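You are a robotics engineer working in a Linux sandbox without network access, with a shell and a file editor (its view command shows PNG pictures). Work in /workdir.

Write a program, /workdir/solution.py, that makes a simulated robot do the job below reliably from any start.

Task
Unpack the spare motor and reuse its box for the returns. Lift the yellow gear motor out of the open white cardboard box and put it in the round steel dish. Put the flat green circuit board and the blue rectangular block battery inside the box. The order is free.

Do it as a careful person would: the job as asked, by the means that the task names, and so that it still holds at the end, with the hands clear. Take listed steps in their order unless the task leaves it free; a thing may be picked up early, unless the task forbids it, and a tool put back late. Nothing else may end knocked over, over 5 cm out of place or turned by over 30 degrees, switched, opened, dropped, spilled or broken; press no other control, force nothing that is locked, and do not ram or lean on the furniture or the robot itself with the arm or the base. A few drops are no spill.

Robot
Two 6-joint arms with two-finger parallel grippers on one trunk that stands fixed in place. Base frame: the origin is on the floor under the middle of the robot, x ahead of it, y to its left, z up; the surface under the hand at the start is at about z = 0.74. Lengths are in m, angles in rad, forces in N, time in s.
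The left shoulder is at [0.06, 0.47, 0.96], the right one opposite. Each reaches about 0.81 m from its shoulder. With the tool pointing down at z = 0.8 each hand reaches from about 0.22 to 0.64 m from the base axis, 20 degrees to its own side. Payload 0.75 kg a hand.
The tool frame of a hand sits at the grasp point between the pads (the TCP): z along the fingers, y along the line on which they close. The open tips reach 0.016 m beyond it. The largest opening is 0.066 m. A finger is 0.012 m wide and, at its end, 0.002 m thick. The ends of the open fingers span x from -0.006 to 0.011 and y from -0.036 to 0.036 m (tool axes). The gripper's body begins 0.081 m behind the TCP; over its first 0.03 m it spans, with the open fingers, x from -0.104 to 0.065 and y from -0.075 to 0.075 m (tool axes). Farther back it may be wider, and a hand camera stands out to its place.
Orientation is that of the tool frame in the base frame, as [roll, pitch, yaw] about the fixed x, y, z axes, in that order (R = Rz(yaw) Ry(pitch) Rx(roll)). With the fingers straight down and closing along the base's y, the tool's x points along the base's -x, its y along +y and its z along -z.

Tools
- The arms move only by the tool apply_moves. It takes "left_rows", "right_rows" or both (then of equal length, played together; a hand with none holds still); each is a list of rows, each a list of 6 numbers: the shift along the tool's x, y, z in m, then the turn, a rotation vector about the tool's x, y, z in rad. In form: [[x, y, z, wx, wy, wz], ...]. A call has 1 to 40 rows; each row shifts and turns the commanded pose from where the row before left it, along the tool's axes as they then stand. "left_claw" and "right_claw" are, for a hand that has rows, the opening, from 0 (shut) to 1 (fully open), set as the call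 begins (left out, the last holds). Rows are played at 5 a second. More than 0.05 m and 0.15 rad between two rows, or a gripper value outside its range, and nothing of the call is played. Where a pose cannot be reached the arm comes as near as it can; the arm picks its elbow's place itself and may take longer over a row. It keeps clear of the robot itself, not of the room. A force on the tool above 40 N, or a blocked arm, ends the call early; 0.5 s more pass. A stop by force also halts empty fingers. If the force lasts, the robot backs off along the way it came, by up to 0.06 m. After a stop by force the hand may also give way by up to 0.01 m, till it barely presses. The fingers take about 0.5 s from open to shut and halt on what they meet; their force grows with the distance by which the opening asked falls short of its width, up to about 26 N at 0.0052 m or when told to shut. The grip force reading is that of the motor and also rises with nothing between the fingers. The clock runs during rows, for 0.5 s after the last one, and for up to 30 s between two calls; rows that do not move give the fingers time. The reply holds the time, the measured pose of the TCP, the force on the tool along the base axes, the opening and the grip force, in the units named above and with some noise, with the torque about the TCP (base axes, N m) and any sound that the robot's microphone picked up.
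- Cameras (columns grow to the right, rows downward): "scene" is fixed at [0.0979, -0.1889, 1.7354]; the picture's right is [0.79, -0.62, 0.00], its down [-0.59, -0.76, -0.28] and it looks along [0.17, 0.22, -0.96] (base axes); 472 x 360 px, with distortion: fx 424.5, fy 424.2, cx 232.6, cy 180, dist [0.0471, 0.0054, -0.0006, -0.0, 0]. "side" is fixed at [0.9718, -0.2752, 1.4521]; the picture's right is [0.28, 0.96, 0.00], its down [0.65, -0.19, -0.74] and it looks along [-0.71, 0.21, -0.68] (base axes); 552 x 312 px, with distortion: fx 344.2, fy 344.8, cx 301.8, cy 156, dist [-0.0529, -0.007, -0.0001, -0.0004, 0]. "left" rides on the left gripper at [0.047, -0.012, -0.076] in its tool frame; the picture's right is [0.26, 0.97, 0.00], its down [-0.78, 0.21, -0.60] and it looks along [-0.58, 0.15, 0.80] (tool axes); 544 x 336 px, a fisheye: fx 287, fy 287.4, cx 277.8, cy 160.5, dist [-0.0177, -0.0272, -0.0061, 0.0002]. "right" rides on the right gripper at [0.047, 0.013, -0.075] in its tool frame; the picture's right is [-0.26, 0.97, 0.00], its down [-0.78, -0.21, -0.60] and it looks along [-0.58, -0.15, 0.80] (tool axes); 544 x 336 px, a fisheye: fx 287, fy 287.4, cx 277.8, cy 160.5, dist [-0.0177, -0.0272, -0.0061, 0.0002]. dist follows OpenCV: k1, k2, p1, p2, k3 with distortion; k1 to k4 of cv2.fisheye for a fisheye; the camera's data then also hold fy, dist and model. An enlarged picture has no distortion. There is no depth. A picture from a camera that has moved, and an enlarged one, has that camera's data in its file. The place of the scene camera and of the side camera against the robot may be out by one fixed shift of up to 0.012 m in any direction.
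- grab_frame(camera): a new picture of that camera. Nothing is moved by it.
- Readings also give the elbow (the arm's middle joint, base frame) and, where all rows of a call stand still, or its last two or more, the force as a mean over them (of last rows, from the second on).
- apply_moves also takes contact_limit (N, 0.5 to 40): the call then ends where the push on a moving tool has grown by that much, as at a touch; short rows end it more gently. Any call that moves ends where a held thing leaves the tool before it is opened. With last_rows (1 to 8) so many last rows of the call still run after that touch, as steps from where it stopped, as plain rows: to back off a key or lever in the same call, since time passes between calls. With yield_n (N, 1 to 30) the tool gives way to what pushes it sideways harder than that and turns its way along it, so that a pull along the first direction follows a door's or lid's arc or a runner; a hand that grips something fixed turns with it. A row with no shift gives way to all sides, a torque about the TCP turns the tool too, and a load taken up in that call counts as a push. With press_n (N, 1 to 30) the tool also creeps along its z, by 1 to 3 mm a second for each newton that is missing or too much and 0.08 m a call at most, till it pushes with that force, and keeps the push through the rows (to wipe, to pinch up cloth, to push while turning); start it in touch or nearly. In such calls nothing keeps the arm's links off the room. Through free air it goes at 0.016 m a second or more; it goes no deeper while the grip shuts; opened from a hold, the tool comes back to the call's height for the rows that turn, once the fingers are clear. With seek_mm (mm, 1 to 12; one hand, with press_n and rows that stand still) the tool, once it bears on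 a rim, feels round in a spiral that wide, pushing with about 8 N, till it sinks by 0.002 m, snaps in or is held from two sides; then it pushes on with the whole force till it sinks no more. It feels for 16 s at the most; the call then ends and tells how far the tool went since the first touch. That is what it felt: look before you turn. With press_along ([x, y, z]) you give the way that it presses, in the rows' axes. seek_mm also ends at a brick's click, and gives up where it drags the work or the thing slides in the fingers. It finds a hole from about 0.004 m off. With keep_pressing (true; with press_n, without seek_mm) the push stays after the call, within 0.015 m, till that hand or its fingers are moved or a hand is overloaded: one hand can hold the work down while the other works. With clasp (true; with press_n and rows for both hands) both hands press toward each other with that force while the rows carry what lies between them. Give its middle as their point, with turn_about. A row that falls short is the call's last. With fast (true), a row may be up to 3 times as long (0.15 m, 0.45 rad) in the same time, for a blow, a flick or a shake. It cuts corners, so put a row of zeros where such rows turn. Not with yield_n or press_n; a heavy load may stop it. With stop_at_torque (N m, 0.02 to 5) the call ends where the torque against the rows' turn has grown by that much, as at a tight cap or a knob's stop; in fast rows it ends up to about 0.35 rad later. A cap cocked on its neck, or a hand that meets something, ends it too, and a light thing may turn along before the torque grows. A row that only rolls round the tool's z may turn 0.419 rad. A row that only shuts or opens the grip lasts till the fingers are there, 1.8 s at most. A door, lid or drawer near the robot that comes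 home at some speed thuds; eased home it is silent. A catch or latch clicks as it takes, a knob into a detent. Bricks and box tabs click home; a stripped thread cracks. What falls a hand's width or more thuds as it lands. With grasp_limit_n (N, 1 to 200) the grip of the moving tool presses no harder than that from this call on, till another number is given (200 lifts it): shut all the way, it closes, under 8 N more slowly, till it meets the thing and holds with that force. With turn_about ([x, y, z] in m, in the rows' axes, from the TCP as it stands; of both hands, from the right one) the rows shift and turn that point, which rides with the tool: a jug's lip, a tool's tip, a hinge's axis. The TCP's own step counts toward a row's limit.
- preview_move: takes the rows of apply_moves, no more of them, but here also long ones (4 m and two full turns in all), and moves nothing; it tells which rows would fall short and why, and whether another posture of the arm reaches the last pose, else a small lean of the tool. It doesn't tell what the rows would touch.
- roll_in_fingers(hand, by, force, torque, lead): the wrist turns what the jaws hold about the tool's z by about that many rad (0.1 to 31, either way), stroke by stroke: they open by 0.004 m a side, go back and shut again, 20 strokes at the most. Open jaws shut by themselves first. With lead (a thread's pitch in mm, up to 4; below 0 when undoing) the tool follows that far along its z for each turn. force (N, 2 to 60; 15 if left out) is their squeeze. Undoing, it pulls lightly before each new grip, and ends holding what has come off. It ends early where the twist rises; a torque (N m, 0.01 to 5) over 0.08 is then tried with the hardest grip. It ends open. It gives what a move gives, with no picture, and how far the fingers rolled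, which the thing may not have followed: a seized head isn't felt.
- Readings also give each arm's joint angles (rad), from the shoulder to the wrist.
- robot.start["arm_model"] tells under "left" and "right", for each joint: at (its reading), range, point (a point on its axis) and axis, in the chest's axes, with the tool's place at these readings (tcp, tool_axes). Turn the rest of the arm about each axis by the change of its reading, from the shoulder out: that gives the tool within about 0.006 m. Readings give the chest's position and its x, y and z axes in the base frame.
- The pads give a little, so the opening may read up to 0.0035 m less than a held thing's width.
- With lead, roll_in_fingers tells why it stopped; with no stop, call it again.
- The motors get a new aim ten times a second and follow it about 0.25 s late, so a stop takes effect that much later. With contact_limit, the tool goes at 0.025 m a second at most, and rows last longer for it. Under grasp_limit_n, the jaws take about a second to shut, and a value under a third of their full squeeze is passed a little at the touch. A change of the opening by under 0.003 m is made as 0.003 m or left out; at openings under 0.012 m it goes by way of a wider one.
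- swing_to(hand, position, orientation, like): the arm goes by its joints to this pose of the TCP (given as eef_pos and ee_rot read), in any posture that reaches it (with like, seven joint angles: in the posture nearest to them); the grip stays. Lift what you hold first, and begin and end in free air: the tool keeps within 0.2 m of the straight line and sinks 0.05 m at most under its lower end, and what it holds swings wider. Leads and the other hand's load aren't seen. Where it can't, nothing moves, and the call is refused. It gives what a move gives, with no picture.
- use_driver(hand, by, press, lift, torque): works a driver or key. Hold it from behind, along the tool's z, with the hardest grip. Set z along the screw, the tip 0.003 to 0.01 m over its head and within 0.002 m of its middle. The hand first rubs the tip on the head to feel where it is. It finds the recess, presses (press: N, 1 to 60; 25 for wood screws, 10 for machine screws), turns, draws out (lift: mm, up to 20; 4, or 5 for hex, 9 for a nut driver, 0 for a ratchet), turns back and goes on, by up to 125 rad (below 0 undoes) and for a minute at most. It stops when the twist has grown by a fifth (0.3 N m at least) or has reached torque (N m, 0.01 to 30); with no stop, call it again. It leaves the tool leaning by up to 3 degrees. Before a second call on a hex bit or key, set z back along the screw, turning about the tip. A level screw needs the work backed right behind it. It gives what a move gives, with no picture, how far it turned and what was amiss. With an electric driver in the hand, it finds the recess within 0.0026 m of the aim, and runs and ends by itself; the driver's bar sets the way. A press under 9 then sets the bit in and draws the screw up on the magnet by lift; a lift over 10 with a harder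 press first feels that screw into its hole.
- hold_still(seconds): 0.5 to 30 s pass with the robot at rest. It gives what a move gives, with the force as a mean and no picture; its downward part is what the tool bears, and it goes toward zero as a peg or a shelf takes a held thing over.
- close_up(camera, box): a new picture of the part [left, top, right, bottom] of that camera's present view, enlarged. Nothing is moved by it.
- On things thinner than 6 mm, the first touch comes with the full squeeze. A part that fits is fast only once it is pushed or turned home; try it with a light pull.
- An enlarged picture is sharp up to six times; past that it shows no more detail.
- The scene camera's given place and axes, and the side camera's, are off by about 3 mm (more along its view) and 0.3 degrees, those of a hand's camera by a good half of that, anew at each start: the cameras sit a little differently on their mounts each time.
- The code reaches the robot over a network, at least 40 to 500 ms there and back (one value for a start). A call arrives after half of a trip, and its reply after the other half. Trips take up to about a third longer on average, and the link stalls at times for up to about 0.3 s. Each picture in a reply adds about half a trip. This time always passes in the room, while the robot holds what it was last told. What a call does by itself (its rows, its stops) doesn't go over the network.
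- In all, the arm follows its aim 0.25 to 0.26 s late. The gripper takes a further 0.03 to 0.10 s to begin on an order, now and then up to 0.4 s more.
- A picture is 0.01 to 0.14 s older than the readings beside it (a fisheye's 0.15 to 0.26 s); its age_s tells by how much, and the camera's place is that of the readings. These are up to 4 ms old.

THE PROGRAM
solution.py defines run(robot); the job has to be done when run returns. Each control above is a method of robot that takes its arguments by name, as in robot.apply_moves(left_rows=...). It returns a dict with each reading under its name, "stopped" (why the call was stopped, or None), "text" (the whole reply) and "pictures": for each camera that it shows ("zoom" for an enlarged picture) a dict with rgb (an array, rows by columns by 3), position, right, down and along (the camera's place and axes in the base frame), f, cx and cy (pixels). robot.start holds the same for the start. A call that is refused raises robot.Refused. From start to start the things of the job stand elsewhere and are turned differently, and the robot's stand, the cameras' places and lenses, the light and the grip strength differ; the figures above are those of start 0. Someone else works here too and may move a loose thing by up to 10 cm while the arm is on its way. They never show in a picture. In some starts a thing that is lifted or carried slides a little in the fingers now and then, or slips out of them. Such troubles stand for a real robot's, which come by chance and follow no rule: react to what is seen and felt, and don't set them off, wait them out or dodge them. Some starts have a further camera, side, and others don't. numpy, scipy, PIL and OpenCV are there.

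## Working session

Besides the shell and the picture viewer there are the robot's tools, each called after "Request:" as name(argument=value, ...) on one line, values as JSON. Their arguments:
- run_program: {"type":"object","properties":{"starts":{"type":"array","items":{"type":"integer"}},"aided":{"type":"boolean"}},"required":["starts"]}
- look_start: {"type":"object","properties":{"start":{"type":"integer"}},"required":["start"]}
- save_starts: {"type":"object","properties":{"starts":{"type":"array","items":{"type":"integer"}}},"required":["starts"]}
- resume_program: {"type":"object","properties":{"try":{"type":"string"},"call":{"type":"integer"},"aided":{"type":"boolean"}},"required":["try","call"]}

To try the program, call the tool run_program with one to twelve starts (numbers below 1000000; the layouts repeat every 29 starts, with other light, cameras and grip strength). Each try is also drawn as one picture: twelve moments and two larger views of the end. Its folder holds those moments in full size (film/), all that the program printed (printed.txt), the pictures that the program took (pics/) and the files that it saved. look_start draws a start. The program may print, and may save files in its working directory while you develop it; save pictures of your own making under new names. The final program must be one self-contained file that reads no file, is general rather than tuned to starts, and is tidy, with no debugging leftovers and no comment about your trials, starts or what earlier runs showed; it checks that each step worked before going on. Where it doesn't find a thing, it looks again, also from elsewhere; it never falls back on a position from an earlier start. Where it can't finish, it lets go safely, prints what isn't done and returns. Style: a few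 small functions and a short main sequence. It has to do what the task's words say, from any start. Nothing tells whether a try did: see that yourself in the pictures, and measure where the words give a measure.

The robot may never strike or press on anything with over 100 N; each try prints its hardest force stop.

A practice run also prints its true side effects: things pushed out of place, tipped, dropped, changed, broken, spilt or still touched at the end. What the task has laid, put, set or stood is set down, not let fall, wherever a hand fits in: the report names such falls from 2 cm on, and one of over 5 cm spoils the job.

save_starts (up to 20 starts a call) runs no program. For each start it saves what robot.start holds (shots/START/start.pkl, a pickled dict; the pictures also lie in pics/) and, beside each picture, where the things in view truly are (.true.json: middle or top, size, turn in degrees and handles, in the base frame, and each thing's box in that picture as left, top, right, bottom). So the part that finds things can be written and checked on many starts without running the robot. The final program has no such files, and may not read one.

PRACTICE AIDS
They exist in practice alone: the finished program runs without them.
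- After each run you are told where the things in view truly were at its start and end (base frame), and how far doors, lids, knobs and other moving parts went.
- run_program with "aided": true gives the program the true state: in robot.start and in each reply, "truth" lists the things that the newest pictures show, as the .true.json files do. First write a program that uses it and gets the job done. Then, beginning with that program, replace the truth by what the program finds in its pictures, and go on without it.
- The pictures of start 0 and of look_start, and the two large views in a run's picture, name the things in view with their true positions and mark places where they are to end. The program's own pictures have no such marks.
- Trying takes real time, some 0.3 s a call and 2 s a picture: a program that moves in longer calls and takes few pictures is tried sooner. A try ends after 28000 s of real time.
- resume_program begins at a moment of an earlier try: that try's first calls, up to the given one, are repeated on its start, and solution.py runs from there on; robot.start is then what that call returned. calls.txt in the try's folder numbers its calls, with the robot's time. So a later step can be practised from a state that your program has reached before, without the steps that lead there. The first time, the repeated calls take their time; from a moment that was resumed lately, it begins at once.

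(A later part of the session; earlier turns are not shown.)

View /workdir/dev/h.png

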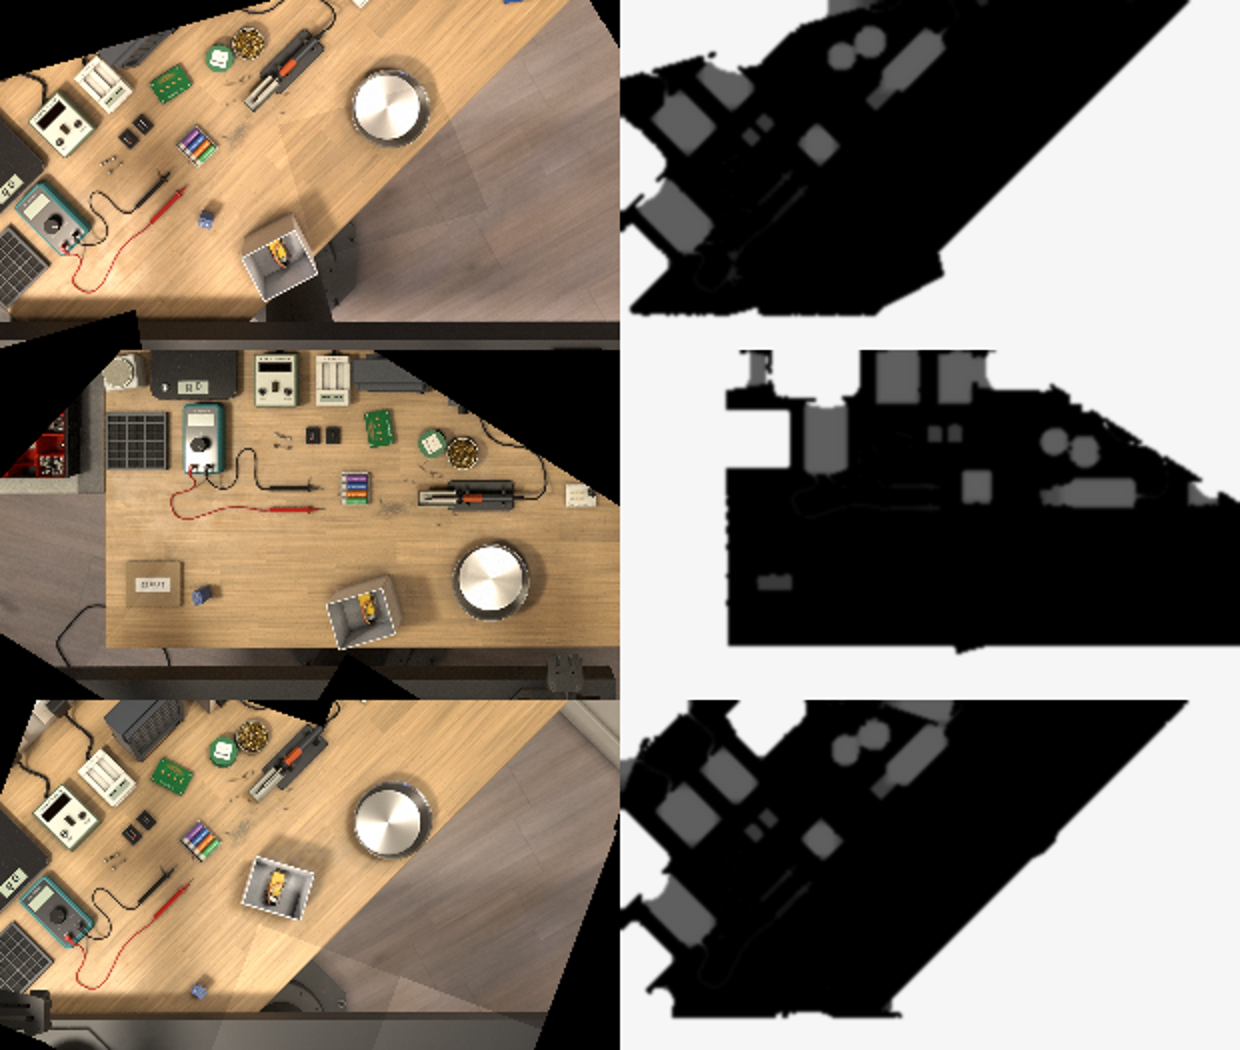

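```bash
cd /workdir/dev && cat mk.sh && wc -l p*.py rec.py && cat p1_see.py p2_find.py
```

```text
#!/bin/sh
cd /workdir/dev; cat p1_see.py p2_find.py p3_arm.py "$@" rec.py > ../solution.py; python3 -m py_compile ../solution.py && rm -rf ../__pycache__
  244 p1_see.py
  252 p2_021.py
  261 p2_find.py
  144 p2_old.py
  172 p3_arm.py
  129 p4_plan.py
  308 p5_act.py
    8 pics.py
   20 prof.py
   34 rec.py
 1572 total
import copy

import cv2
import numpy as np
from scipy.ndimage import map_coordinates
from scipy.spatial.transform import Rotation

TABLE = 0.74
AREA = np.array([[0.10, -0.62], [0.80, 0.62]])  # the part of the bench that is mapped
CELL = 0.001                                    # side of a map cell
UP = np.array([0.0, 0.0, 1.0])
RANDOM = np.random.default_rng(0)


# ---------------------------------------------------------------- geometry

def frame(position=(0, 0, 0), turn=(0, 0, 0)):
    """A pose as a 4x4 matrix, from a position and a rotation vector (or stacks of them)."""
    position, turn = np.broadcast_arrays(np.asarray(position, float), np.asarray(turn, float))
    pose = np.zeros(position.shape[:-1] + (4, 4))
    pose[..., :3, :3] = Rotation.from_rotvec(turn.copy()).as_matrix()
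    pose[..., :3, 3] = position
    pose[..., 3, 3] = 1
    return pose


def apply(pose, points):
    return points @ np.swapaxes(pose[..., :3, :3], -1, -2) + pose[..., None, :3, 3]


def turn_of(matrix):
    return Rotation.from_matrix(matrix[:3, :3]).as_rotvec()


def nudged(pose, twist):
    """The pose shifted and turned about its own origin, both along the base's axes."""
    moved = frame(turn=twist[3:]) @ pose
    moved[:3, 3] = pose[:3, 3] + twist[:3]
    return moved


def twist_between(a, b):
    return np.r_[b[:3, 3] - a[:3, 3], turn_of(b[:3, :3] @ a[:3, :3].T)]


def unit(vectors):
    return vectors / (np.linalg.norm(vectors, axis=-1, keepdims=True) + 1e-12)


def heading(vector):
    return np.arctan2(vector[..., 1], vector[..., 0])


def wrap(angle, period=2 * np.pi):
    return (angle + period / 2) % period - period / 2


def hand_pose(position, yaw, tilt=0.0, roll=0.0):
    """Fingers down, the camera looking toward yaw, the tips tilted that way and rolled sideways."""
    roll, tilt, yaw = (np.multiply.outer(angle, axis) for angle, axis in zip((roll, np.pi - tilt, yaw), np.eye(3)))
    return frame(position, yaw) @ frame(turn=tilt) @ frame(turn=roll)


def block(size, middle=(0, 0, 0)):
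    signs = np.array([[x, y, z] for x in (-1, 1) for y in (-1, 1) for z in (-1, 1)])
    return signs * np.asarray(size) / 2 + middle


def finger(width, side):
    """Points on the edges of one finger, in the tool frame."""
    sections = ((0.016, -0.005, 0.009, 0.002), (-0.006, -0.013, 0.017, 0.012), (-0.028, -0.020, 0.024, 0.022),
                (-0.045, -0.026, 0.029, 0.026), (-0.058, -0.026, 0.029, 0.026), (-0.072, -0.026, 0.029, 0.026))
    return np.array([[x, side * (width / 2 + y), z]
                     for z, low, high, thick in sections for x in (low, high) for y in (0, thick)])


# ---------------------------------------------------------------- pictures

def blur(image, sigma):
    return cv2.GaussianBlur(image, (0, 0), sigma)


def local_mean(image, weights, sigma):
    return blur(image * weights, sigma) / (blur(weights, sigma) + 0.01)


def ramp(values, low, high):
    return np.clip((values - low) / (high - low), 0, 1)


class View:
    """A picture without distortion, with the camera's pose and colours measured against the wood."""

    def __init__(self, rgb, seen, lens, pose):
        self.rgb, self.seen, self.lens, self.pose = rgb, seen.astype(np.float32), lens, pose
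        log = np.log(blur(rgb.astype(np.float32), 0.7) + 6)
        red, blue, light = log[..., 0] - log[..., 1], log[..., 2] - log[..., 1], log[..., 1]
        wood = seen & (abs(red - 0.25) < 0.2) & (abs(blue + 0.45) < 0.25) & (light > 4.2)
        if wood.sum() < 500:
            usual = (0.21, -0.35, 5.0)
        else:
            usual = [np.median(channel[wood]) for channel in (red, blue, light)]
        self.red, self.blue, self.light = red - usual[0], blue - usual[1], light - usual[2]
        self.wood = ramp(np.hypot(self.red / 1.5, self.blue), 0.17, 0.11) * ramp(self.light, -1.3, -1.0)

    def project(self, points):
        local = (points - self.pose[:3, 3]) @ self.pose[:3, :3]
        return self.lens[0] * local[..., :2] / np.maximum(local[..., 2:], 0.003) + self.lens[1:]

    def sample(self, image, points):
        pixels = self.project(points)
        return map_coordinates(image, [pixels[..., 1], pixels[..., 0]], order=1)

    def plan(self, image, z=TABLE, low=AREA[0], high=AREA[1], cell=CELL):
        """The image as it falls on the level z; rows run along x, columns along y."""
        x, y = (np.arange(round((b - a) / cell)) * cell + a for a, b in zip(low, high))
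        points = np.stack(np.broadcast_arrays(x[:, None], y, z), -1)
        pixels = np.clip(self.project(points), -9, 9999).astype(np.float32)
        return cv2.remap(image.astype(np.float32), pixels[..., 0], pixels[..., 1], cv2.INTER_LINEAR)

    def masked(self, points, inside=False, margin=7):
        """The view without what lies behind the solid with these corners, or with that alone."""
        hull = cv2.convexHull(np.clip(self.project(points), -9999, 9999).astype(np.int32))
        mask = cv2.fillConvexPoly(np.full_like(self.seen, not inside), hull, int(inside))
        view = copy.copy(self)
        view.seen = self.seen * cv2.polylines(mask, [hull], True, 0, 2 * margin)
        return view


def camera_pose(picture):
    axes = np.c_[picture["right"], picture["down"], picture["along"]]
    return frame(picture["position"], Rotation.from_matrix(axes).as_rotvec())


def fisheye_view(picture):
    lens = np.array([picture["f"], 340.0, 240.0])
    source = np.array([[picture["f"], 0, picture["cx"]], [0, picture["fy"], picture["cy"]], [0, 0, 1]])
    target = np.array([[lens[0], 0, lens[1]], [0, lens[0], lens[2]], [0, 0, 1]])
    u, v = cv2.fisheye.initUndistortRectifyMap(source, np.array(picture["dist"], float), np.eye(3),
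                                               target, (680, 480), cv2.CV_32FC1)
    rows, columns = picture["rgb"].shape[:2]
    seen = (u > 2) & (u < columns - 3) & (v > 2) & (v < rows - 3) & (np.hypot(u - picture["cx"], v - picture["cy"]) < 272)
    rgb = cv2.remap(picture["rgb"], u, v, cv2.INTER_CUBIC, borderMode=cv2.BORDER_REPLICATE)
    return View(rgb, seen, lens, camera_pose(picture))


def scene_view(robot):
    """A sharp picture of the bench, joined from close-ups of the scene camera."""
    whole = robot.start["pictures"]["scene"]
    rows, columns = whole["rgb"].shape[:2]
    pose = camera_pose(whole)
    parts = int(np.ceil(1050 * (pose[2, 3] - TABLE) / whole["f"]))
    lens = np.array([whole["f"], whole["cx"], whole["cy"]]) * parts
    size = (columns * parts, rows * parts)
    local = (np.mgrid[0.22:0.69:0.02, -0.48:0.53:0.02, TABLE:1:1].reshape(3, -1).T - pose[:3, 3]) @ pose[:3, :3]
    wanted = (lens[0] * local[:, :2] / local[:, 2:] + lens[1:]) // (columns, rows)
    rgb, seen = np.zeros(size[::-1] + (3,), np.uint8), np.zeros(size[::-1], bool)
    for i, j in np.unique(wanted[((wanted >= 0) & (wanted < parts)).all(1)], axis=0):
        box = np.array([i * columns, j * rows, (i + 1) * columns, (j + 1) * rows]) / parts + (-4, -3, 4, 3)
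        box = np.clip(box, 0, (columns, rows) * 2).astype(int)
        tile = robot.close_up(camera="scene", box=box.tolist())["pictures"]["zoom"]
        scale = lens[0] / tile["f"]
        warp = np.array([[scale, 0, lens[1] - scale * tile["cx"]], [0, scale, lens[2] - scale * tile["cy"]]])
        inside = cv2.warpAffine(np.ones(tile["rgb"].shape[:2], np.float32), warp, size) > 0.999
        rgb[inside] = cv2.warpAffine(tile["rgb"], warp, size)[inside]
        seen |= inside
    return View(rgb, seen, lens, pose)


# ---------------------------------------------------------------- where a hand camera truly is

def grain(view, low=AREA[0], high=AREA[1]):
    """The wood's grain in plan, at an even contrast, and where there is any."""
    light = view.plan(view.light + view.blue / 2, TABLE, low, high)
    bare = (view.plan(view.wood * view.seen, TABLE, low, high) > 0.3) & (blur(abs(light - blur(light, 2.5)), 1) < 0.07)
    bare = cv2.erode(bare.astype(np.float32), np.ones((5, 5)))
    fine = (light - blur(light * bare, 2.5) / (blur(bare, 2.5) + 1e-4)) * bare
    fine /= np.sqrt(blur(fine * fine, 8) / (blur(bare, 8) + 1e-3)) + 0.003
    return np.clip(fine, -2.5, 2.5), bare


def match_grain(view, table, search, half, stride):
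    """Places where patches of the view's grain seem to lie, and how far off the table's map has them."""
    height = view.pose[2, 3] - TABLE
    middle = (view.pose[:2, 3] + 0.6 * height * view.pose[:2, 2] - AREA[0]) / CELL
    span = min(1.5 * height + 0.05, 0.3) / CELL
    low, high = (np.clip(middle + s, search, np.array(table.shape) - search).astype(int) for s in (-span, span))
    found = []
    if min(high - low) > 2 * half:
        fine, bare = grain(view, AREA[0] + low * CELL, AREA[0] + high * CELL)
        for i in range(half, fine.shape[0] - half, stride):
            for j in range(half, fine.shape[1] - half, stride):
                patch = np.s_[i - half:i + half + 1, j - half:j + half + 1]
                if bare[patch].mean() < 0.6:
                    continue
                (x, y), wide = low + (i, j), half + search
                fit = cv2.matchTemplate(table[x - wide:x + wide + 1, y - wide:y + wide + 1], fine[patch], cv2.TM_CCORR)
                a, b = np.unravel_index(fit.argmax(), fit.shape)
                strong = fit[a, b] > 0.25 * np.sqrt((fine[patch] ** 2).sum() * fine[patch].size)
                if strong and min(a, b) > 0 and max(a, b) < 2 * search:
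                    found.append([x, y, a - search + vertex(fit[a - 1:a + 2, b]), b - search + vertex(fit[a, b - 1:b + 2])])
    found = np.reshape(found, (-1, 4)) * CELL
    return np.c_[found[:, :2] + AREA[0], np.full(len(found), TABLE)], found[:, 2:]


def vertex(three):
    return (three[0] - three[2]) / (2 * (three[0] + three[2] - 2 * three[1]) - 1e-9)


def solve_camera(pose, places, shifts, tolerance):
    """The camera pose that explains most of the shifts, their number, and the pose's information matrix."""
    if len(places) < 8:
        return pose, 0, None
    rays = places - pose[:3, 3]
    moves = [np.broadcast_to(axis, rays.shape) for axis in np.eye(3)] + [np.cross(axis, rays) for axis in np.eye(3)]
    slopes = np.stack([move[:, :2] - rays[:, :2] * move[:, 2:] / rays[:, 2:] for move in moves], -1)
    prior = np.diag([0.08] * 3 + [0.012] * 3) ** 2
    picks = RANDOM.integers(len(places), size=(600, 3))
    a, b = slopes[picks].reshape(-1, 6, 6).transpose(0, 2, 1), shifts[picks].reshape(-1, 6, 1)
    guesses = np.linalg.solve(a @ a.transpose(0, 2, 1) + prior, a @ b)[..., 0]
    misses = np.linalg.norm(np.einsum("nij,kj->kni", slopes, guesses) - shifts, axis=2)
    twist = guesses[np.maximum(0, tolerance - misses).sum(1).argmax()]
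    for _ in range(6):
        weights = np.maximum(0, 1 - ((slopes @ twist - shifts) ** 2).sum(1) / tolerance ** 2)
        a = (slopes * weights[:, None, None]).reshape(-1, 6)
        twist = np.linalg.solve(a.T @ a + prior / 10, a.T @ (shifts * weights[:, None]).ravel())
    return nudged(pose, twist), int((weights > 0).sum()), (a.T @ a + prior / 10) / 0.0015 ** 2


def register(view, table, roughly_known):
    """Corrects the view's pose by the wood's grain. Returns how sure that is, or None if it failed."""
    expected, tries = view.pose, []
    for yaw in (0,) if roughly_known else (0, 0.08, -0.08):
        view.pose = nudged(expected, np.r_[0, 0, 0, UP * yaw])
        matches = match_grain(view, table, 14 if roughly_known else 50, 18, 16)
        tries.append(solve_camera(view.pose, *matches, 0.004))
    view.pose = max(tries, key=lambda result: result[1])[0]
    for search, tolerance in ((9, 0.002), (4, 0.0012)):
        places, shifts = match_grain(view, table, search, 14, 9)
        view.pose, count, information = solve_camera(view.pose, places, shifts, tolerance)
    if count < max(30, 0.5 * len(places)):
        view.pose = expected
        return None
    return information


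# ---------------------------------------------------------------- finding the things

def green(view):
    return ramp(view.red, -0.35, -0.6) * ramp(view.blue, 0.25, 0.1)


def blue(view):
    return ramp(view.blue - view.red, 0.68, 0.88) * ramp(view.blue, 0.35, 0.5)


def yellow(view):
    """Smooth yellow. Glare bleaches the motor and the wood alike, so it is measured against the wood nearby."""
    depth = local_mean(view.blue, view.wood * view.seen, 25) - view.blue
    hue = ramp(depth - 1.3 * np.minimum(view.red, 0), 0.18, 0.32)
    hue *= ramp(depth, 0.02, 0.1) * ramp(view.red, -0.35, -0.25) * ramp(view.light, -1.3, -1.0)
    speckle = local_mean(abs(view.light - blur(view.light, 1.5)), cv2.erode(hue, np.ones((3, 3))), 10)
    return hue * ramp(speckle, 0.08, 0.055)


def pale(view):
    return (1 - view.wood) * ramp(view.light, -1.1, -0.8)


def not_wood(view):
    return 1 - view.wood


class Thing:
    """A thing of the job. Its pose is that of the middle of its foot, with x along its length."""

    def __init__(self, name, colour, least, sizes, legs=0.0, bite=0.0, floor=0.0, wall=0.0):
        self.name, self.colour = name, colour
        self.least = least            # the score from which a fit counts
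        self.sizes = np.array(sizes)  # of its coloured part, one for each way in which it can lie
        self.legs = legs              # how high that part is above its foot
        self.bite = bite              # how high above its foot the fingertips take it, at the least
        self.floor, self.wall = floor, wall
        self.size, self.pose, self.holder = self.sizes[0], None, None
        self.missed_at = []           # places where a hand camera has failed to see it

    def corners(self, margin=0.0, size=None):
        size = self.size if size is None else size
        if self is not DISH:
            return block(size + 2 * margin, UP * (self.legs + size[2] / 2))
        angles = np.linspace(0, 2 * np.pi, 14, endpoint=False)
        return np.c_[np.cos(angles), np.sin(angles), 0 * angles] * (size[0] / 2 + margin) + UP * self.legs

    def bulk(self):
        """The corners of all of it."""
        corners = self.corners() * ((1.55, 1.1, 1.2) if self is MOTOR else 1)
        return np.r_[corners, corners * (0.85, 0.85, 0)]

    def distance(self, place):
        """How far the place is from where the thing was last seen, if it was."""
        return 0 if self.pose is None else np.linalg.norm(place[:2] - self.pose[:2, 3])

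    def misses(self, pose):
        return sum(np.linalg.norm(place - pose[:3, 3]) < 0.01 for place in self.missed_at)

    def rim(self):
        corners = self.corners()
        return apply(self.pose, corners[corners[:, 2] > corners[:, 2].max() - 0.001])

    def inside(self, points):
        """How far within its outline the points lie, seen from above, and how far under its top."""
        local, most = apply(np.linalg.inv(self.pose), points), self.bulk().max(0)
        if self is DISH:
            return most[0] - np.hypot(local[..., 0], local[..., 1]), most[2] - local[..., 2]
        return (most - abs(local))[..., :2].min(-1), most[2] - local[..., 2]


BOX = Thing("box", pale, 0.58, [(0.110, 0.090, 0.097)], floor=0.014, wall=0.002)
DISH = Thing("dish", not_wood, 0.4, [(0.153, 0.153, 0.0)], legs=0.041, floor=0.014, wall=0.02)
BOARD = Thing("circuit board", green, 0.56, [(0.070, 0.050, 0.0016)], legs=0.008, bite=-0.002)
MOTOR = Thing("motor", yellow, 0.38, [(0.049, 0.0225, 0.019)], bite=0.005)
BATTERY = Thing("battery", blue, 0.62, [(0.0265, 0.0175, 0.046), (0.046, 0.0265, 0.0175), (0.046, 0.0175, 0.0265)], bite=0.004)
THINGS = (BOX, DISH, BOARD, MOTOR, BATTERY)
JOBS = {MOTOR: DISH, BOARD: BOX, BATTERY: BOX}


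def climb(score, start, spread, rounds=9, count=160):
    """The best parameters near start, by a narrowing random search, and their score."""
    best, spread = np.array(start, float), np.array(spread, float)
    for _ in range(rounds):
        trials = best + RANDOM.normal(size=(count, len(best))) * spread * (np.arange(count) > 0)[:, None]
        values = score(trials)
        order = np.argsort(values)[::-1]
        best, spread = trials[order[0]], np.minimum(0.3 * spread + 0.6 * trials[order[:12]].std(0), 0.75 * spread)
    return best, values[order[0]]


def within_outline(view, row_sums, corners):
    """The sums of some images within the outlines of a stack of solids, and the outlines' areas."""
    pixels = view.project(corners)
    top, tall = pixels[..., 1].min(1), np.ptp(pixels[..., 1], axis=1)
    rows = top[:, None] + tall[:, None] * (np.arange(24) + 0.5) / 24
    a, b = (pixels[:, None, index] for index in np.triu_indices(pixels.shape[1], 1))
    part = (rows[..., None] - a[..., 1]) / (b[..., 1] - a[..., 1] + 1e-9)
    columns, crossing = a[..., 0] + part * (b[..., 0] - a[..., 0]), (part >= 0) & (part <= 1)
    left, right = np.where(crossing, columns, 1e9).min(2), np.where(crossing, columns, -1e9).max(2)
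    ends = [[rows, np.clip(side - 0.5, 0, view.seen.shape[1] - 1)] for side in (left, right)]
    sums = [map_coordinates(s, ends[1], order=1) - map_coordinates(s, ends[0], order=1) for s in row_sums]
    return np.array([values.mean(1) * tall for values in sums + [right - left]])


def patches(view, thing):
    """Where the thing's colour is seen, with the gaps of print and wires closed."""
    radius = int(view.lens[0] * 0.005 / (view.pose[2, 3] - TABLE)) + 1
    kernel = cv2.getStructuringElement(cv2.MORPH_ELLIPSE, (2 * radius + 1, 2 * radius + 1))
    return cv2.morphologyEx((thing.colour(view) * view.seen).astype(np.float32), cv2.MORPH_CLOSE, kernel) * view.seen


def outline_score(view, thing, colour, on_wood):
    """A function that tells for a stack of poses how well the colour fills the thing's outline and no more."""
    solid = on_wood * not_wood(view) * view.seen
    filling = np.maximum(colour, solid) if thing is BATTERY else colour  # much of the battery is label
    images = (colour, filling, np.maximum(filling, 0.3 * solid), view.seen)
    row_sums = [np.cumsum(image, axis=1, dtype=float) for image in images]

    def score(poses, size):
        inner, outer = (within_outline(view, row_sums, apply(poses, thing.corners(m, size))) for m in (0, 0.005))
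        coloured, filled, _, seen, area = inner
        _, _, spilt, ring_seen, ring = np.maximum(outer - inner, 0)
        inside = np.minimum(coloured / (0.15 * seen + 1), 1) * filled / (0.8 * seen + 0.2 * area + 1)
        return inside - (1.5 * spilt + 0.15 * (ring - ring_seen)) / (0.8 * ring_seen + 0.2 * ring + 1)
    return score


def standing(params, level):
    x, y, yaw = np.moveaxis(params, -1, 0)
    return frame(np.stack([x, y, 0 * x + level], -1), np.multiply.outer(yaw, UP))


def blobs(view, thing, colour, level):
    """Places in plan where a patch of the thing's size stands out, the clearest first."""
    cell = 0.003
    image = view.plan(blur(colour, 1.0), level + thing.legs + thing.size[2] / 2, cell=cell)
    sigma = thing.sizes[0, :2].mean() / 3.3 / cell
    peaks = blur(image, sigma) - blur(image, 2 * sigma)
    cells = np.argwhere((peaks > 0.04) & (peaks == cv2.dilate(peaks, np.ones((9, 9)))))
    return cells[np.argsort(-peaks[tuple(cells.T)])] * cell + AREA[0]


def outline_fits(view, thing, holder, colour):
    """Scores, poses and sizes with which the thing's outline fits the colour, on the table or in the holder."""
    level = TABLE + (holder.floor if holder else 0)
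    score, fits = outline_score(view, thing, colour, holder is None), []
    for place in [place for place in blobs(view, thing, colour, level) if thing.distance(place) < 0.13][:6]:
        for size in thing.sizes:
            def at(params):
                return score(standing(params, level), size)
            yaws = (0,) if thing is DISH else np.arange(4) * np.pi / 4
            params, value = max((climb(at, [*place, yaw], [size[0] / 7, size[0] / 7, 0.3], 4, 60) for yaw in yaws),
                                key=lambda fit: fit[1])
            if value > 0.15:
                params, value = climb(at, params, [0.002, 0.002, 0.08], 7, 80)
                fits.append((value + 0.15 * bool(holder), standing(params, level), size, holder))
    return fits


def rim_score(view, thing):
    """A function that tells for a stack of poses how clearly the rim of the box or the dish shows there."""
    if thing is BOX:
        along = np.linspace(-0.92, 0.92, 16)
        shape = np.concatenate([np.c_[along, 0 * along + side, 0 * along][:, axes]
                               for side in (-1, 1) for axes in ([0, 1, 2], [1, 0, 2])])
        points, outward = shape * (BOX.size / 2 - 0.001) + UP * BOX.size[2], 0.0022 * np.fix(shape)
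    else:
        shape = Rotation.from_rotvec(np.outer(np.arange(64) * np.pi / 32, UP)).apply([1, 0, 0])
        points, outward = shape * 0.074 + UP * DISH.legs, 0.003 * shape
    tone = view.light - 2 * view.blue * (thing is DISH)

    def score(poses):
        inside, on, outside, beside = (apply(poses, points + off) for off in (-outward, 0, outward, np.cross(UP, 2 * outward) - outward))
        inner, rim, outer, other = (view.sample(tone, p) / 0.35 for p in (inside, on, outside, beside))
        if thing is BOX:
            paler = np.maximum(view.sample(view.blue, on) - view.sample(view.blue, outside), 0) / 0.35
            clear = (np.tanh(rim - inner) + np.tanh(rim - outer + paler)) / 2
        else:
            clear = np.tanh(abs(outer - inner)) - np.tanh(abs(other - inner))
        seen = view.sample(view.seen, inside) * view.sample(view.seen, outside)
        return (clear * seen * (1 - view.sample(view.wood, inside))).sum(1) / (0.75 * seen.sum(1) + 0.25 * len(shape))
    return score


def fit_rim(view, thing, pose, turns, spread, count):
    score, start = rim_score(view, thing), np.r_[pose[:2, 3], heading(pose[:3, 0])]

    def at(params):
        return score(standing(params, TABLE)) - 0.002 * (((params - start)[:, :2] / spread) ** 2).sum(1)
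    params, value = max((climb(at, start + (0, 0, turn), [spread, spread, 13 * spread], 9, count) for turn in turns),
                        key=lambda fit: fit[1])
    return value, standing(params, TABLE)


def motor_middle(view, gearbox):
    """Where to grasp the motor: beside its plug, toward the end that the red wire runs to."""
    spots = np.mgrid[-0.045:0.046:0.0015, -0.016:0.017:0.0015, 0.019:1:1].reshape(3, -1).T
    wire = view.sample(ramp(view.red, 0.3, 0.6) * view.seen, apply(gearbox, spots))
    return gearbox @ frame((0.017 * np.tanh(6 * wire @ np.clip(spots[:, 0] / 0.015, -1, 1) / (wire.sum() + 2)), 0, 0))


def all_fits(view, thing):
    fits = []
    for holder in (BOX, DISH):
        if holder.pose is not None and thing not in (BOX, holder):
            if thing is not DISH:
                within = view.masked(holder.rim(), inside=True, margin=2)
                fits += outline_fits(within, thing, holder, patches(within, thing))
            view = view.masked(apply(holder.pose, holder.corners()), margin=2)
    colour = patches(view, thing)
    fits += outline_fits(view, thing, None, colour)
    if thing not in JOBS:
        turns = (0, 0, np.pi / 2, np.pi / 2) if thing is BOX else (0,)
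        return [fit_rim(view, thing, fit[1], turns, 0.011, 300) + fit[2:] for fit in fits]
    if thing.pose is not None and thing.holder is None and thing is not MOTOR:  # glare may have bleached it
        expected = view.masked(apply(thing.pose, thing.corners(0.007)), inside=True, margin=1)
        fits += outline_fits(view, thing, None, np.maximum(colour, pale(view) * expected.seen))
    return fits


def locate(view, thing):
    """Sets the thing's pose by this view, and returns whether it shows there."""
    def credit(fit):
        if thing.pose is None:
            return fit[0] - 0.07 * thing.misses(fit[1])
        return fit[0] + 0.15 * (thing.distance(fit[1][:2, 3]) < thing.size[0] / 2)
    fits = sorted(all_fits(view, thing), key=credit, reverse=True)
    dbg('   locate', thing.name, [(round(f[0], 2), f[1][:2, 3].round(3).tolist(), f[3] and f[3].name) for f in fits[:3]])  #D
    if not fits or credit(fits[0]) < thing.least:
        return False
    _, thing.pose, thing.size, thing.holder = fits[0]
    if thing is MOTOR:
        thing.pose = motor_middle(view, thing.pose)
    compare(thing)  #D
    return True


def follow(view, thing):
    """Refines the thing's pose by a hand camera's view, and returns whether it is still about there."""
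    if thing in JOBS:
        return locate(view, thing)
    value, pose = fit_rim(view, thing, thing.pose, (0, 0), 0.003, 250)
    dbg('   rim', thing.name, round(value, 2), (twist_between(thing.pose, pose) * [1e3, 1e3, 0, 0, 0, 57.3])[[0, 1, 5]].round(1))  #D
    shifts = np.mgrid[-0.1:0.1:0.0025, -0.1:0.1:0.0025, 0:1].reshape(3, -1).T
    elsewhere = rim_score(view, thing)(frame(shifts[np.linalg.norm(shifts, axis=1) > 0.009]) @ pose).max()
    dbg('      elsewhere', round(elsewhere, 2))  #D
    if value > max(0.2, elsewhere + 0.01):
        thing.pose = pose
    compare(thing)  #D
    return thing.pose is pose or thing.misses(thing.pose) > 0  # a survey since has found it in the same place


def shows_inside(view, thing, holder):
    """Whether a good part of the thing's colour shows within the holder's rim."""
    view = view.masked(holder.rim(), inside=True, margin=2)
    area = view.plan(thing.colour(view) * view.seen, TABLE + 0.02).sum() * CELL ** 2
    dbg('   inside', thing.name, round(area / np.prod(thing.sizes[0, :2]), 2))  #D
    return area > 0.15 * np.prod(thing.sizes[0, :2])
```

```bash
cd /workdir/dev && cat p3_arm.py p4_plan.py
```

```text
# ---------------------------------------------------------------- an arm

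class Trouble(Exception):
    """A step didn't go as planned."""


class Moved(Trouble):
    """A thing was seen in a new place."""


class Arm:
    """One arm. All poses are true ones; the error of its readings is learnt from what its camera sees."""

    REACH = 0.577  # from shoulder to wrist; any straighter and the joints' friction reads as a push
    # How large the errors may be: joint zeros, sag of shoulder and elbow, the map's place,
    # and the camera's place on the hand.
    SPREAD = np.r_[0.02, 0.01, 0.015, 0.06, 0.02, 0.03, 0.04, 0.04, 0.008, 0.008, 0.002, [0.005] * 3,
                   [0.0018] * 3, [0.003] * 3]

    def __init__(self, robot, side):
        model = robot.start["arm_model"][side]
        shoulder, elbow, wrist = np.array(model["point"])[[1, 3, 5]]
        self.robot, self.side, self.reading = robot, side, robot.start
        self.shoulder = shoulder + robot.start["chest position"]
        self.upper, self.fore, self.hand = np.linalg.norm(np.diff([shoulder, elbow, wrist, model["tcp"]], axis=0), axis=1)
        self.errors, self.rest = np.zeros(len(self.SPREAD)), np.zeros(6)
        self.normal, self.evidence = np.diag(self.SPREAD ** -2.0), np.zeros(len(self.SPREAD))
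        self.looks = 0
        self.load, self.hold = None, None  # the thing in the fingers, and its pose in the tool frame

    @property
    def width(self):
        return self.reading[self.side + "_grip_width"]

    @property
    def squeeze(self):
        return self.reading[self.side + "_finger_force"]

    @property
    def read_pose(self):
        turn = Rotation.from_euler("xyz", self.reading[self.side + "_ee_rot"]).as_rotvec()
        return frame(self.reading[self.side + "_eef_pos"], turn)

    @property
    def pose(self):
        return nudged(self.read_pose, self.offset(self.read_pose))

    def solids(self):
        """The fingers and their load, in the tool frame."""
        load = [apply(self.hold, self.load.bulk() * 1.1)] if self.load else []
        return [finger(self.width, -1), finger(self.width, 1)] + load

    def wrist(self, pose):
        return pose[..., :3, 3] - self.hand * pose[..., :3, 2]

    def joints(self, pose):
        """The elbow's place and the six joints' axes at a pose (or a stack of them)."""
        out = self.wrist(pose) - self.shoulder
        span, across = np.linalg.norm(out, axis=-1, keepdims=True), unit(np.cross(UP, out))
        along = np.minimum((self.upper ** 2 + span ** 2 - self.fore ** 2) / (2 * span), self.upper)
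        upper = along * unit(out) + np.sqrt(np.maximum(self.upper ** 2 - along ** 2, 0)) * np.cross(unit(out), across)
        bend = unit(np.cross(out - upper, pose[..., :3, 2]))
        bend *= np.sign((bend * across).sum(-1, keepdims=True))
        return self.shoulder + upper, np.broadcast_arrays(UP, across, across, unit(out - upper), bend, pose[..., :3, 2])

    def slopes(self, pose):
        """How each of the errors shifts and turns the hand at this pose."""
        tcp, wrist, (elbow, axes) = pose[:3, 3], self.wrist(pose), self.joints(pose)
        joints = np.r_[np.cross(axes, tcp - [self.shoulder, self.shoulder, elbow, wrist, wrist, wrist]).T, np.transpose(axes)]
        sag = joints[:, 1:3] * [np.hypot(*(wrist - joint)[:2]) for joint in (self.shoulder, elbow)]
        return np.c_[joints, sag, np.eye(6), np.kron(np.eye(2), pose[:3, :3])]

    def offset(self, read):
        return self.slopes(read)[:, :-6] @ self.errors[:-6] + self.rest

    def as_read(self, pose):
        read = pose
        for _ in range(3):
            read = nudged(pose, -self.offset(read))
        return read

    def stretch(self, pose):
        return np.linalg.norm(self.wrist(pose) - self.shoulder - self.errors[8:11], axis=-1)

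    def leaning(self, pose):
        """The pose, with the fingers leaning outward if that is needed to reach it."""
        across = np.cross(pose[:3, 3] - self.shoulder, UP)
        for _ in range(50):
            if self.stretch(pose) <= self.REACH:
                break
            pose = nudged(pose, np.r_[0, 0, 0, 0.015 * unit(across)])
        return pose

    def look(self, table):
        """A view from the hand camera; it also refines what is known of the arm's errors."""
        picture = self.robot.grab_frame(camera=self.side)["pictures"][self.side]
        view, read = fisheye_view(picture), self.read_pose
        expected = self.pose  #D
        mount, slopes = np.linalg.inv(read) @ view.pose, self.slopes(read)
        view.pose = nudged(read, slopes @ self.errors + self.rest) @ mount
        for solid in self.solids():
            view = view.masked(apply(self.pose, solid))
        information = register(view, table, self.looks > 1)
        if information is not None:
            measured = twist_between(read, view.pose @ np.linalg.inv(mount))
            lever = np.eye(6)
            lever[:3, 3:] = np.cross(np.eye(3), read[:3, 3] - view.pose[:3, 3]).T
            noise = lever @ np.linalg.inv(information) @ lever.T + np.diag([0.0002] * 3 + [0.0007] * 3) ** 2
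            unmodelled = np.diag([0.0005] * 3 + [0.0015] * 3) ** 2
            weight = np.linalg.inv(noise + unmodelled)
            self.normal += slopes.T @ weight @ slopes
            self.evidence += slopes.T @ weight @ measured
            self.errors = np.linalg.solve(self.normal, self.evidence)
            self.rest = unmodelled @ weight @ (measured - slopes @ self.errors)
            self.looks += 1
        dbg('   look', len(_LOG) - 1, self.side, information is not None, (twist_between(expected, self.pose) * ([1e3] * 3 + [57.3] * 3)).round(1))  #D
        return view

    def play(self, poses, still=2, width=None, **options):
        """Plays the steps from the present reading through these poses (as read), with the fingers so wide."""
        if width is not None:
            options[self.side + "_claw"] = min(width / 0.066, 1.0)
        path = [self.read_pose] + poses
        steps = [np.linalg.inv(a) @ b for a, b in zip(path, path[1:])]
        rows = [np.r_[step[:3, 3], turn_of(step)].tolist() for step in steps] + [[0.0] * 6] * still
        for first in range(0, len(rows), 40):
            self.reading = self.robot.apply_moves(**{self.side + "_rows": rows[first:first + 40]}, **options)
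            stopped = self.reading["stopped"]
            if self.load and (self.width < 0.008 or "left the tool" in str(stopped)):
                stopped, self.load = f"the {self.load.name} slipped out of the fingers", None
            if stopped:
                raise Trouble(stopped)

    def grip(self, width):
        self.play([], 3, width)

    def step(self, goal, pace=0.03, **options):
        """One move on a straight line for the wrist; the hand turns the way that its last joint allows."""
        ends = [self.read_pose, self.as_read(goal)]
        wrists = [self.wrist(pose) for pose in ends]
        outward = [heading(wrist - self.shoulder) for wrist in wrists]
        yaws = [out + wrap(heading(pose[:3, 1]) - np.pi / 2 - out) for pose, out in zip(ends, outward)]
        leans = [turn_of(frame(turn=-UP * yaw) @ pose @ hand_pose((0, 0, 0), 0).T) for pose, yaw in zip(ends, yaws)]
        turning = abs(yaws[1] - yaws[0]) + np.linalg.norm(leans[1] - leans[0])
        length = np.linalg.norm(wrists[1] - wrists[0]) + self.hand * np.linalg.norm(leans[1] - leans[0])
        poses = []
        for part in np.linspace(0, 1, int(max(length / pace, turning / 0.13)) + 2)[1:]:
            wrist, yaw, lean = (a + part * (b - a) for a, b in (wrists, yaws, leans))
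            pose = frame(wrist, UP * yaw) @ frame(turn=lean) @ hand_pose((0, 0, 0), 0)
            poses.append(pose @ frame((0, 0, self.hand)))
        self.play(poses, **options)
        dbg('     ', len(_LOG) - 1, self.side, 'to', goal[:3, 3].round(3), 'miss', (twist_between(goal, self.pose) * ([1e3] * 3 + [57.3] * 3)).round(1), self.reading[self.side + '_ft_force'], self.width, round(self.stretch(goal), 3))  #D

    def take_up_slack(self):
        """Before a lift: loads the shoulder up to its friction, so that the fingers don't swing inward."""
        across = np.cross(self.pose[:3, 3] - self.shoulder, UP)
        self.play([frame(self.shoulder, 0.04 * unit(across)) @ frame(-self.shoulder) @ self.read_pose], 0)

    def distance(self, goal):
        return np.linalg.norm(goal[:3, 3] - self.pose[:3, 3])

    def miss(self, goal):
        return max(self.distance(goal), 0.07 * np.linalg.norm(twist_between(self.pose, goal)[3:]))

    def move(self, goal, within=0.012, tries=3, **options):
        """Steps to the goal till the friction's lag is made up."""
        for _ in range(tries):
            self.step(goal, **options)
            if self.miss(goal) < within:
                break


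# ---------------------------------------------------------------- choosing the hand's poses

GRID = 0.004                         # side of a cell of the clutter map
PAD = np.array([0.002, 0.0, 0.012])  # between the ends of the pads, in the tool frame
BODY = np.concatenate([grid.reshape(3, -1).T for grid in (  # the underside of the gripper and its cameras
    np.mgrid[-0.022:0.022:3j, -0.075:0.075:11j, -0.078:0:1j],
    np.mgrid[0.04:0.064:2j, -0.03:0.03:5j, -0.069:0:1j],
    np.mgrid[-0.12:-0.05:4j, -0.025:0.025:3j, -0.085:0:1j])])
BODY = np.r_[BODY, BODY - (0, 0, 0.045), BODY[::2] - (0, 0, 0.11)]  # and the way on which it comes
BEAM = (0.187, 0.845)                # x and z of the upper front edge of the robot's own beam


def clutter_map(view):
    """Guessed heights of what stands around, from its width; the floor beside the bench counts as clutter."""
    free = (view.wood * view.seen > 0.5).astype(np.uint8)
    for thing in THINGS:
        if thing.pose is not None:
            cv2.fillConvexPoly(free, cv2.convexHull(view.project(apply(thing.pose, thing.bulk() * 1.1)).astype(np.int32)), 1)
    taken = cv2.morphologyEx((view.plan(free, cell=GRID) < 0.5).astype(np.uint8), cv2.MORPH_CLOSE, np.ones((2, 2)))
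    heights = np.minimum(cv2.distanceTransform(taken, cv2.DIST_L2, 3) * 2 * GRID, 0.05)
    bulky = cv2.morphologyEx(taken, cv2.MORPH_OPEN, cv2.getStructuringElement(cv2.MORPH_ELLIPSE, (25, 25)))
    heights = np.maximum(cv2.dilate(heights, np.ones((9, 9))), 0.13 * cv2.dilate(bulky, np.ones((7, 7))))
    return blur((heights * taken).astype(np.float32), 0.8)


def on_map(image, points):
    return map_coordinates(image, np.moveaxis((points[..., :2] - AREA[0]) / GRID, -1, 0), order=1, mode="nearest")


def opening(thing, holder):
    """How wide the fingers open around the thing; the box's walls leave them little room."""
    return min(thing.size[1] + 0.02, 0.0525 if holder is BOX else 0.066)


def hand_cost(bench, arm, hands, thing, holder):
    """How bad each of a stack of hand poses is for work on the thing, on the table or in the holder."""
    width = opening(thing, holder)
    points = apply(hands, np.r_[finger(width, -1), finger(width, 1), BODY])
    depth = np.maximum(TABLE - 0.002 - points[..., 2], np.maximum((BEAM - points[..., ::2]).min(-1), 0))
    if holder is None:
        depth += 0.25 * np.maximum(TABLE + on_map(bench.clutter, points) - points[..., 2], 0)
    for other in THINGS:
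        if other.pose is not None and other is not thing and other.holder is None:
            within, under = other.inside(points)
            deep = np.minimum(other.wall - within, under) if other is holder else np.minimum(within, under) + 0.008
            depth = np.maximum(depth, deep)
    stretch = arm.stretch(hands)
    twisted = np.arccos(np.clip((arm.joints(hands)[1][4] * hands[..., :3, 1]).sum(-1), -1, 1))
    return (depth.max(-1) / 0.003 + depth.sum(-1) / 0.04
            + ((stretch - np.clip(stretch, 0.24, 0.555)) / 0.025) ** 2 + np.maximum(stretch - arm.REACH, 0) / 0.001
            + (twisted / 3) ** 2 + 30 * np.maximum(twisted - 2.8, 0))


def tips_at(width, height, along, across, yaw, tilt, roll):
    """Hand poses in a thing's frame, with the lowest fingertip at this height above its foot."""
    hands = hand_pose((0, 0, 0), yaw, tilt, roll)
    lowest = apply(hands, np.r_[finger(width, -1), finger(width, 1)])[..., 2].min(-1)
    pad = hands[..., :3, :3] @ PAD
    hands[..., :3, 3] = np.stack([along - pad[..., 0], across - pad[..., 1], height - lowest], -1)
    return hands


def grasps(thing, params):
    return tips_at(thing.size[1], max(thing.bite, thing.size[2] - 0.032), *np.moveaxis(params, -1, 0))


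def best_grasp(bench, arm, thing, yaw, skew=0.06):
    """The cost and the hand's pose, in the thing's frame, of the best grasp from about this yaw."""
    ideal = np.array([0, 0, yaw, 0, 0])
    slack = np.array([0.012, 0.002, skew, 0.45, 0.04] if thing is BOARD else [0.003, 0.002, skew, 0.45, 0.08])

    def score(params):
        steep = 40 * np.maximum(abs(params[:, 3] - 0.3) - 0.42, 0)
        hands = thing.pose @ grasps(thing, params)
        return -(((params - ideal) / slack) ** 2).sum(1) - steep - hand_cost(bench, arm, hands, thing, thing.holder)
    params, value = climb(score, ideal, np.minimum(slack, 0.6), 12, 250)
    return -value, grasps(thing, params)


def set_down_poses(thing, params, level):
    """Poses of the thing from x, y, yaw, height and lean; and the cost of its drop or of pressing it level."""
    poses = frame(turn=np.c_[params[:, 4:], 0 * params[:, 0]]) @ standing(params[:, :3] * (0, 0, 1), 0)
    pressed = np.maximum(-apply(poses, thing.bulk())[..., 2].min(-1) - params[:, 3], 0)
    poses[:, :3, 3] = np.c_[params[:, :2], level + params[:, 3]]
    lean = np.linalg.norm(params[:, 4:], axis=1)
    return poses, (params[:, 3] ** 2 + pressed ** 2) / 0.01 ** 2 + lean ** 2 * (thing.size[2] / 0.007 + 1) + (lean / 0.42) ** 4


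def best_delivery(bench, arm, thing, hold, holder):
    """The cost and the hand's pose, in the holder's frame, of the best way to set the thing down in it."""
    middle = np.r_[holder.pose[:2, 3], heading(holder.pose[:3, 0]) + np.pi / 2]
    level = TABLE + holder.floor - thing.legs + 0.006 * any(other.holder is holder for other in THINGS if other is not thing)
    slack = np.array([0.004, 0.004, 0.05] if holder is BOX else [0.012, 0.012, 9.0])

    def score(params):
        poses, cost = set_down_poses(thing, params, level)
        off = params[:, :3] - middle
        off[:, 2] = wrap(off[:, 2], np.pi)
        jut = np.maximum(holder.wall + 0.003 - holder.inside(apply(poses, thing.bulk()))[0].min(-1), 0) / 0.002
        return -cost - jut - ((off / slack) ** 2).sum(1) - hand_cost(bench, arm, poses @ np.linalg.inv(hold), thing, holder)
    spread = [*np.minimum(slack, 0.8), 0.004, 0.15, 0.15]
    params, value = max((climb(score, [*middle + (0, 0, turn), 0.003, 0, 0], spread, 14, 250) for turn in (0, np.pi)),
                        key=lambda fit: fit[1])
    return -value, np.linalg.inv(holder.pose) @ set_down_poses(thing, params[None], level)[0][0] @ np.linalg.inv(hold)


def best_relay(bench, arm, taker, thing):
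    """The hand's pose for setting its load down on a free spot where the taker can grasp it from straight above."""
    room = cv2.distanceTransform((bench.clutter < 0.003).astype(np.uint8), cv2.DIST_L2, 3) * GRID
    upright = grasps(thing, np.array([[0, 0, 0, 0, 0], [0, 0, np.pi, 0, 0]]))

    def score(params):
        poses, cost = set_down_poses(thing, params, TABLE)
        spots, corners = standing(params[:, :3], TABLE), apply(poses, thing.bulk())
        gap = on_map(room, corners).min(-1)
        for other in THINGS:
            if other.pose is not None and other is not thing:
                gap = np.minimum(gap, -other.inside(corners)[0].max(-1))
        cost = 3 * cost + (np.maximum(0.05 - gap, 0) / 0.018) ** 2
        cost += 4 * sum(np.linalg.norm(params[:, :2] - end[:2, 3], axis=1) for end in (arm.pose, JOBS[thing].pose) if end is not None)
        cost += np.minimum(*(hand_cost(bench, taker, spots @ grasp, thing, None) for grasp in upright))
        return -cost - hand_cost(bench, arm, poses @ np.linalg.inv(arm.hold), thing, None)
    starts = RANDOM.uniform([0.17, -0.35, -np.pi, 0, 0, 0], [0.55, 0.35, np.pi, 0, 0, 0], (3000, 6))
    params, value = max((climb(score, start, [0.02, 0.02, 0.3, 0.001, 0.08, 0.08], 9, 120)
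                         for start in starts[np.argsort(-score(starts))[:5]]), key=lambda fit: fit[1])
    dbg('  relay', round(-value, 1), params.round(3))  #D
    return set_down_poses(thing, params[None], TABLE)[0][0] @ np.linalg.inv(arm.hold)
```

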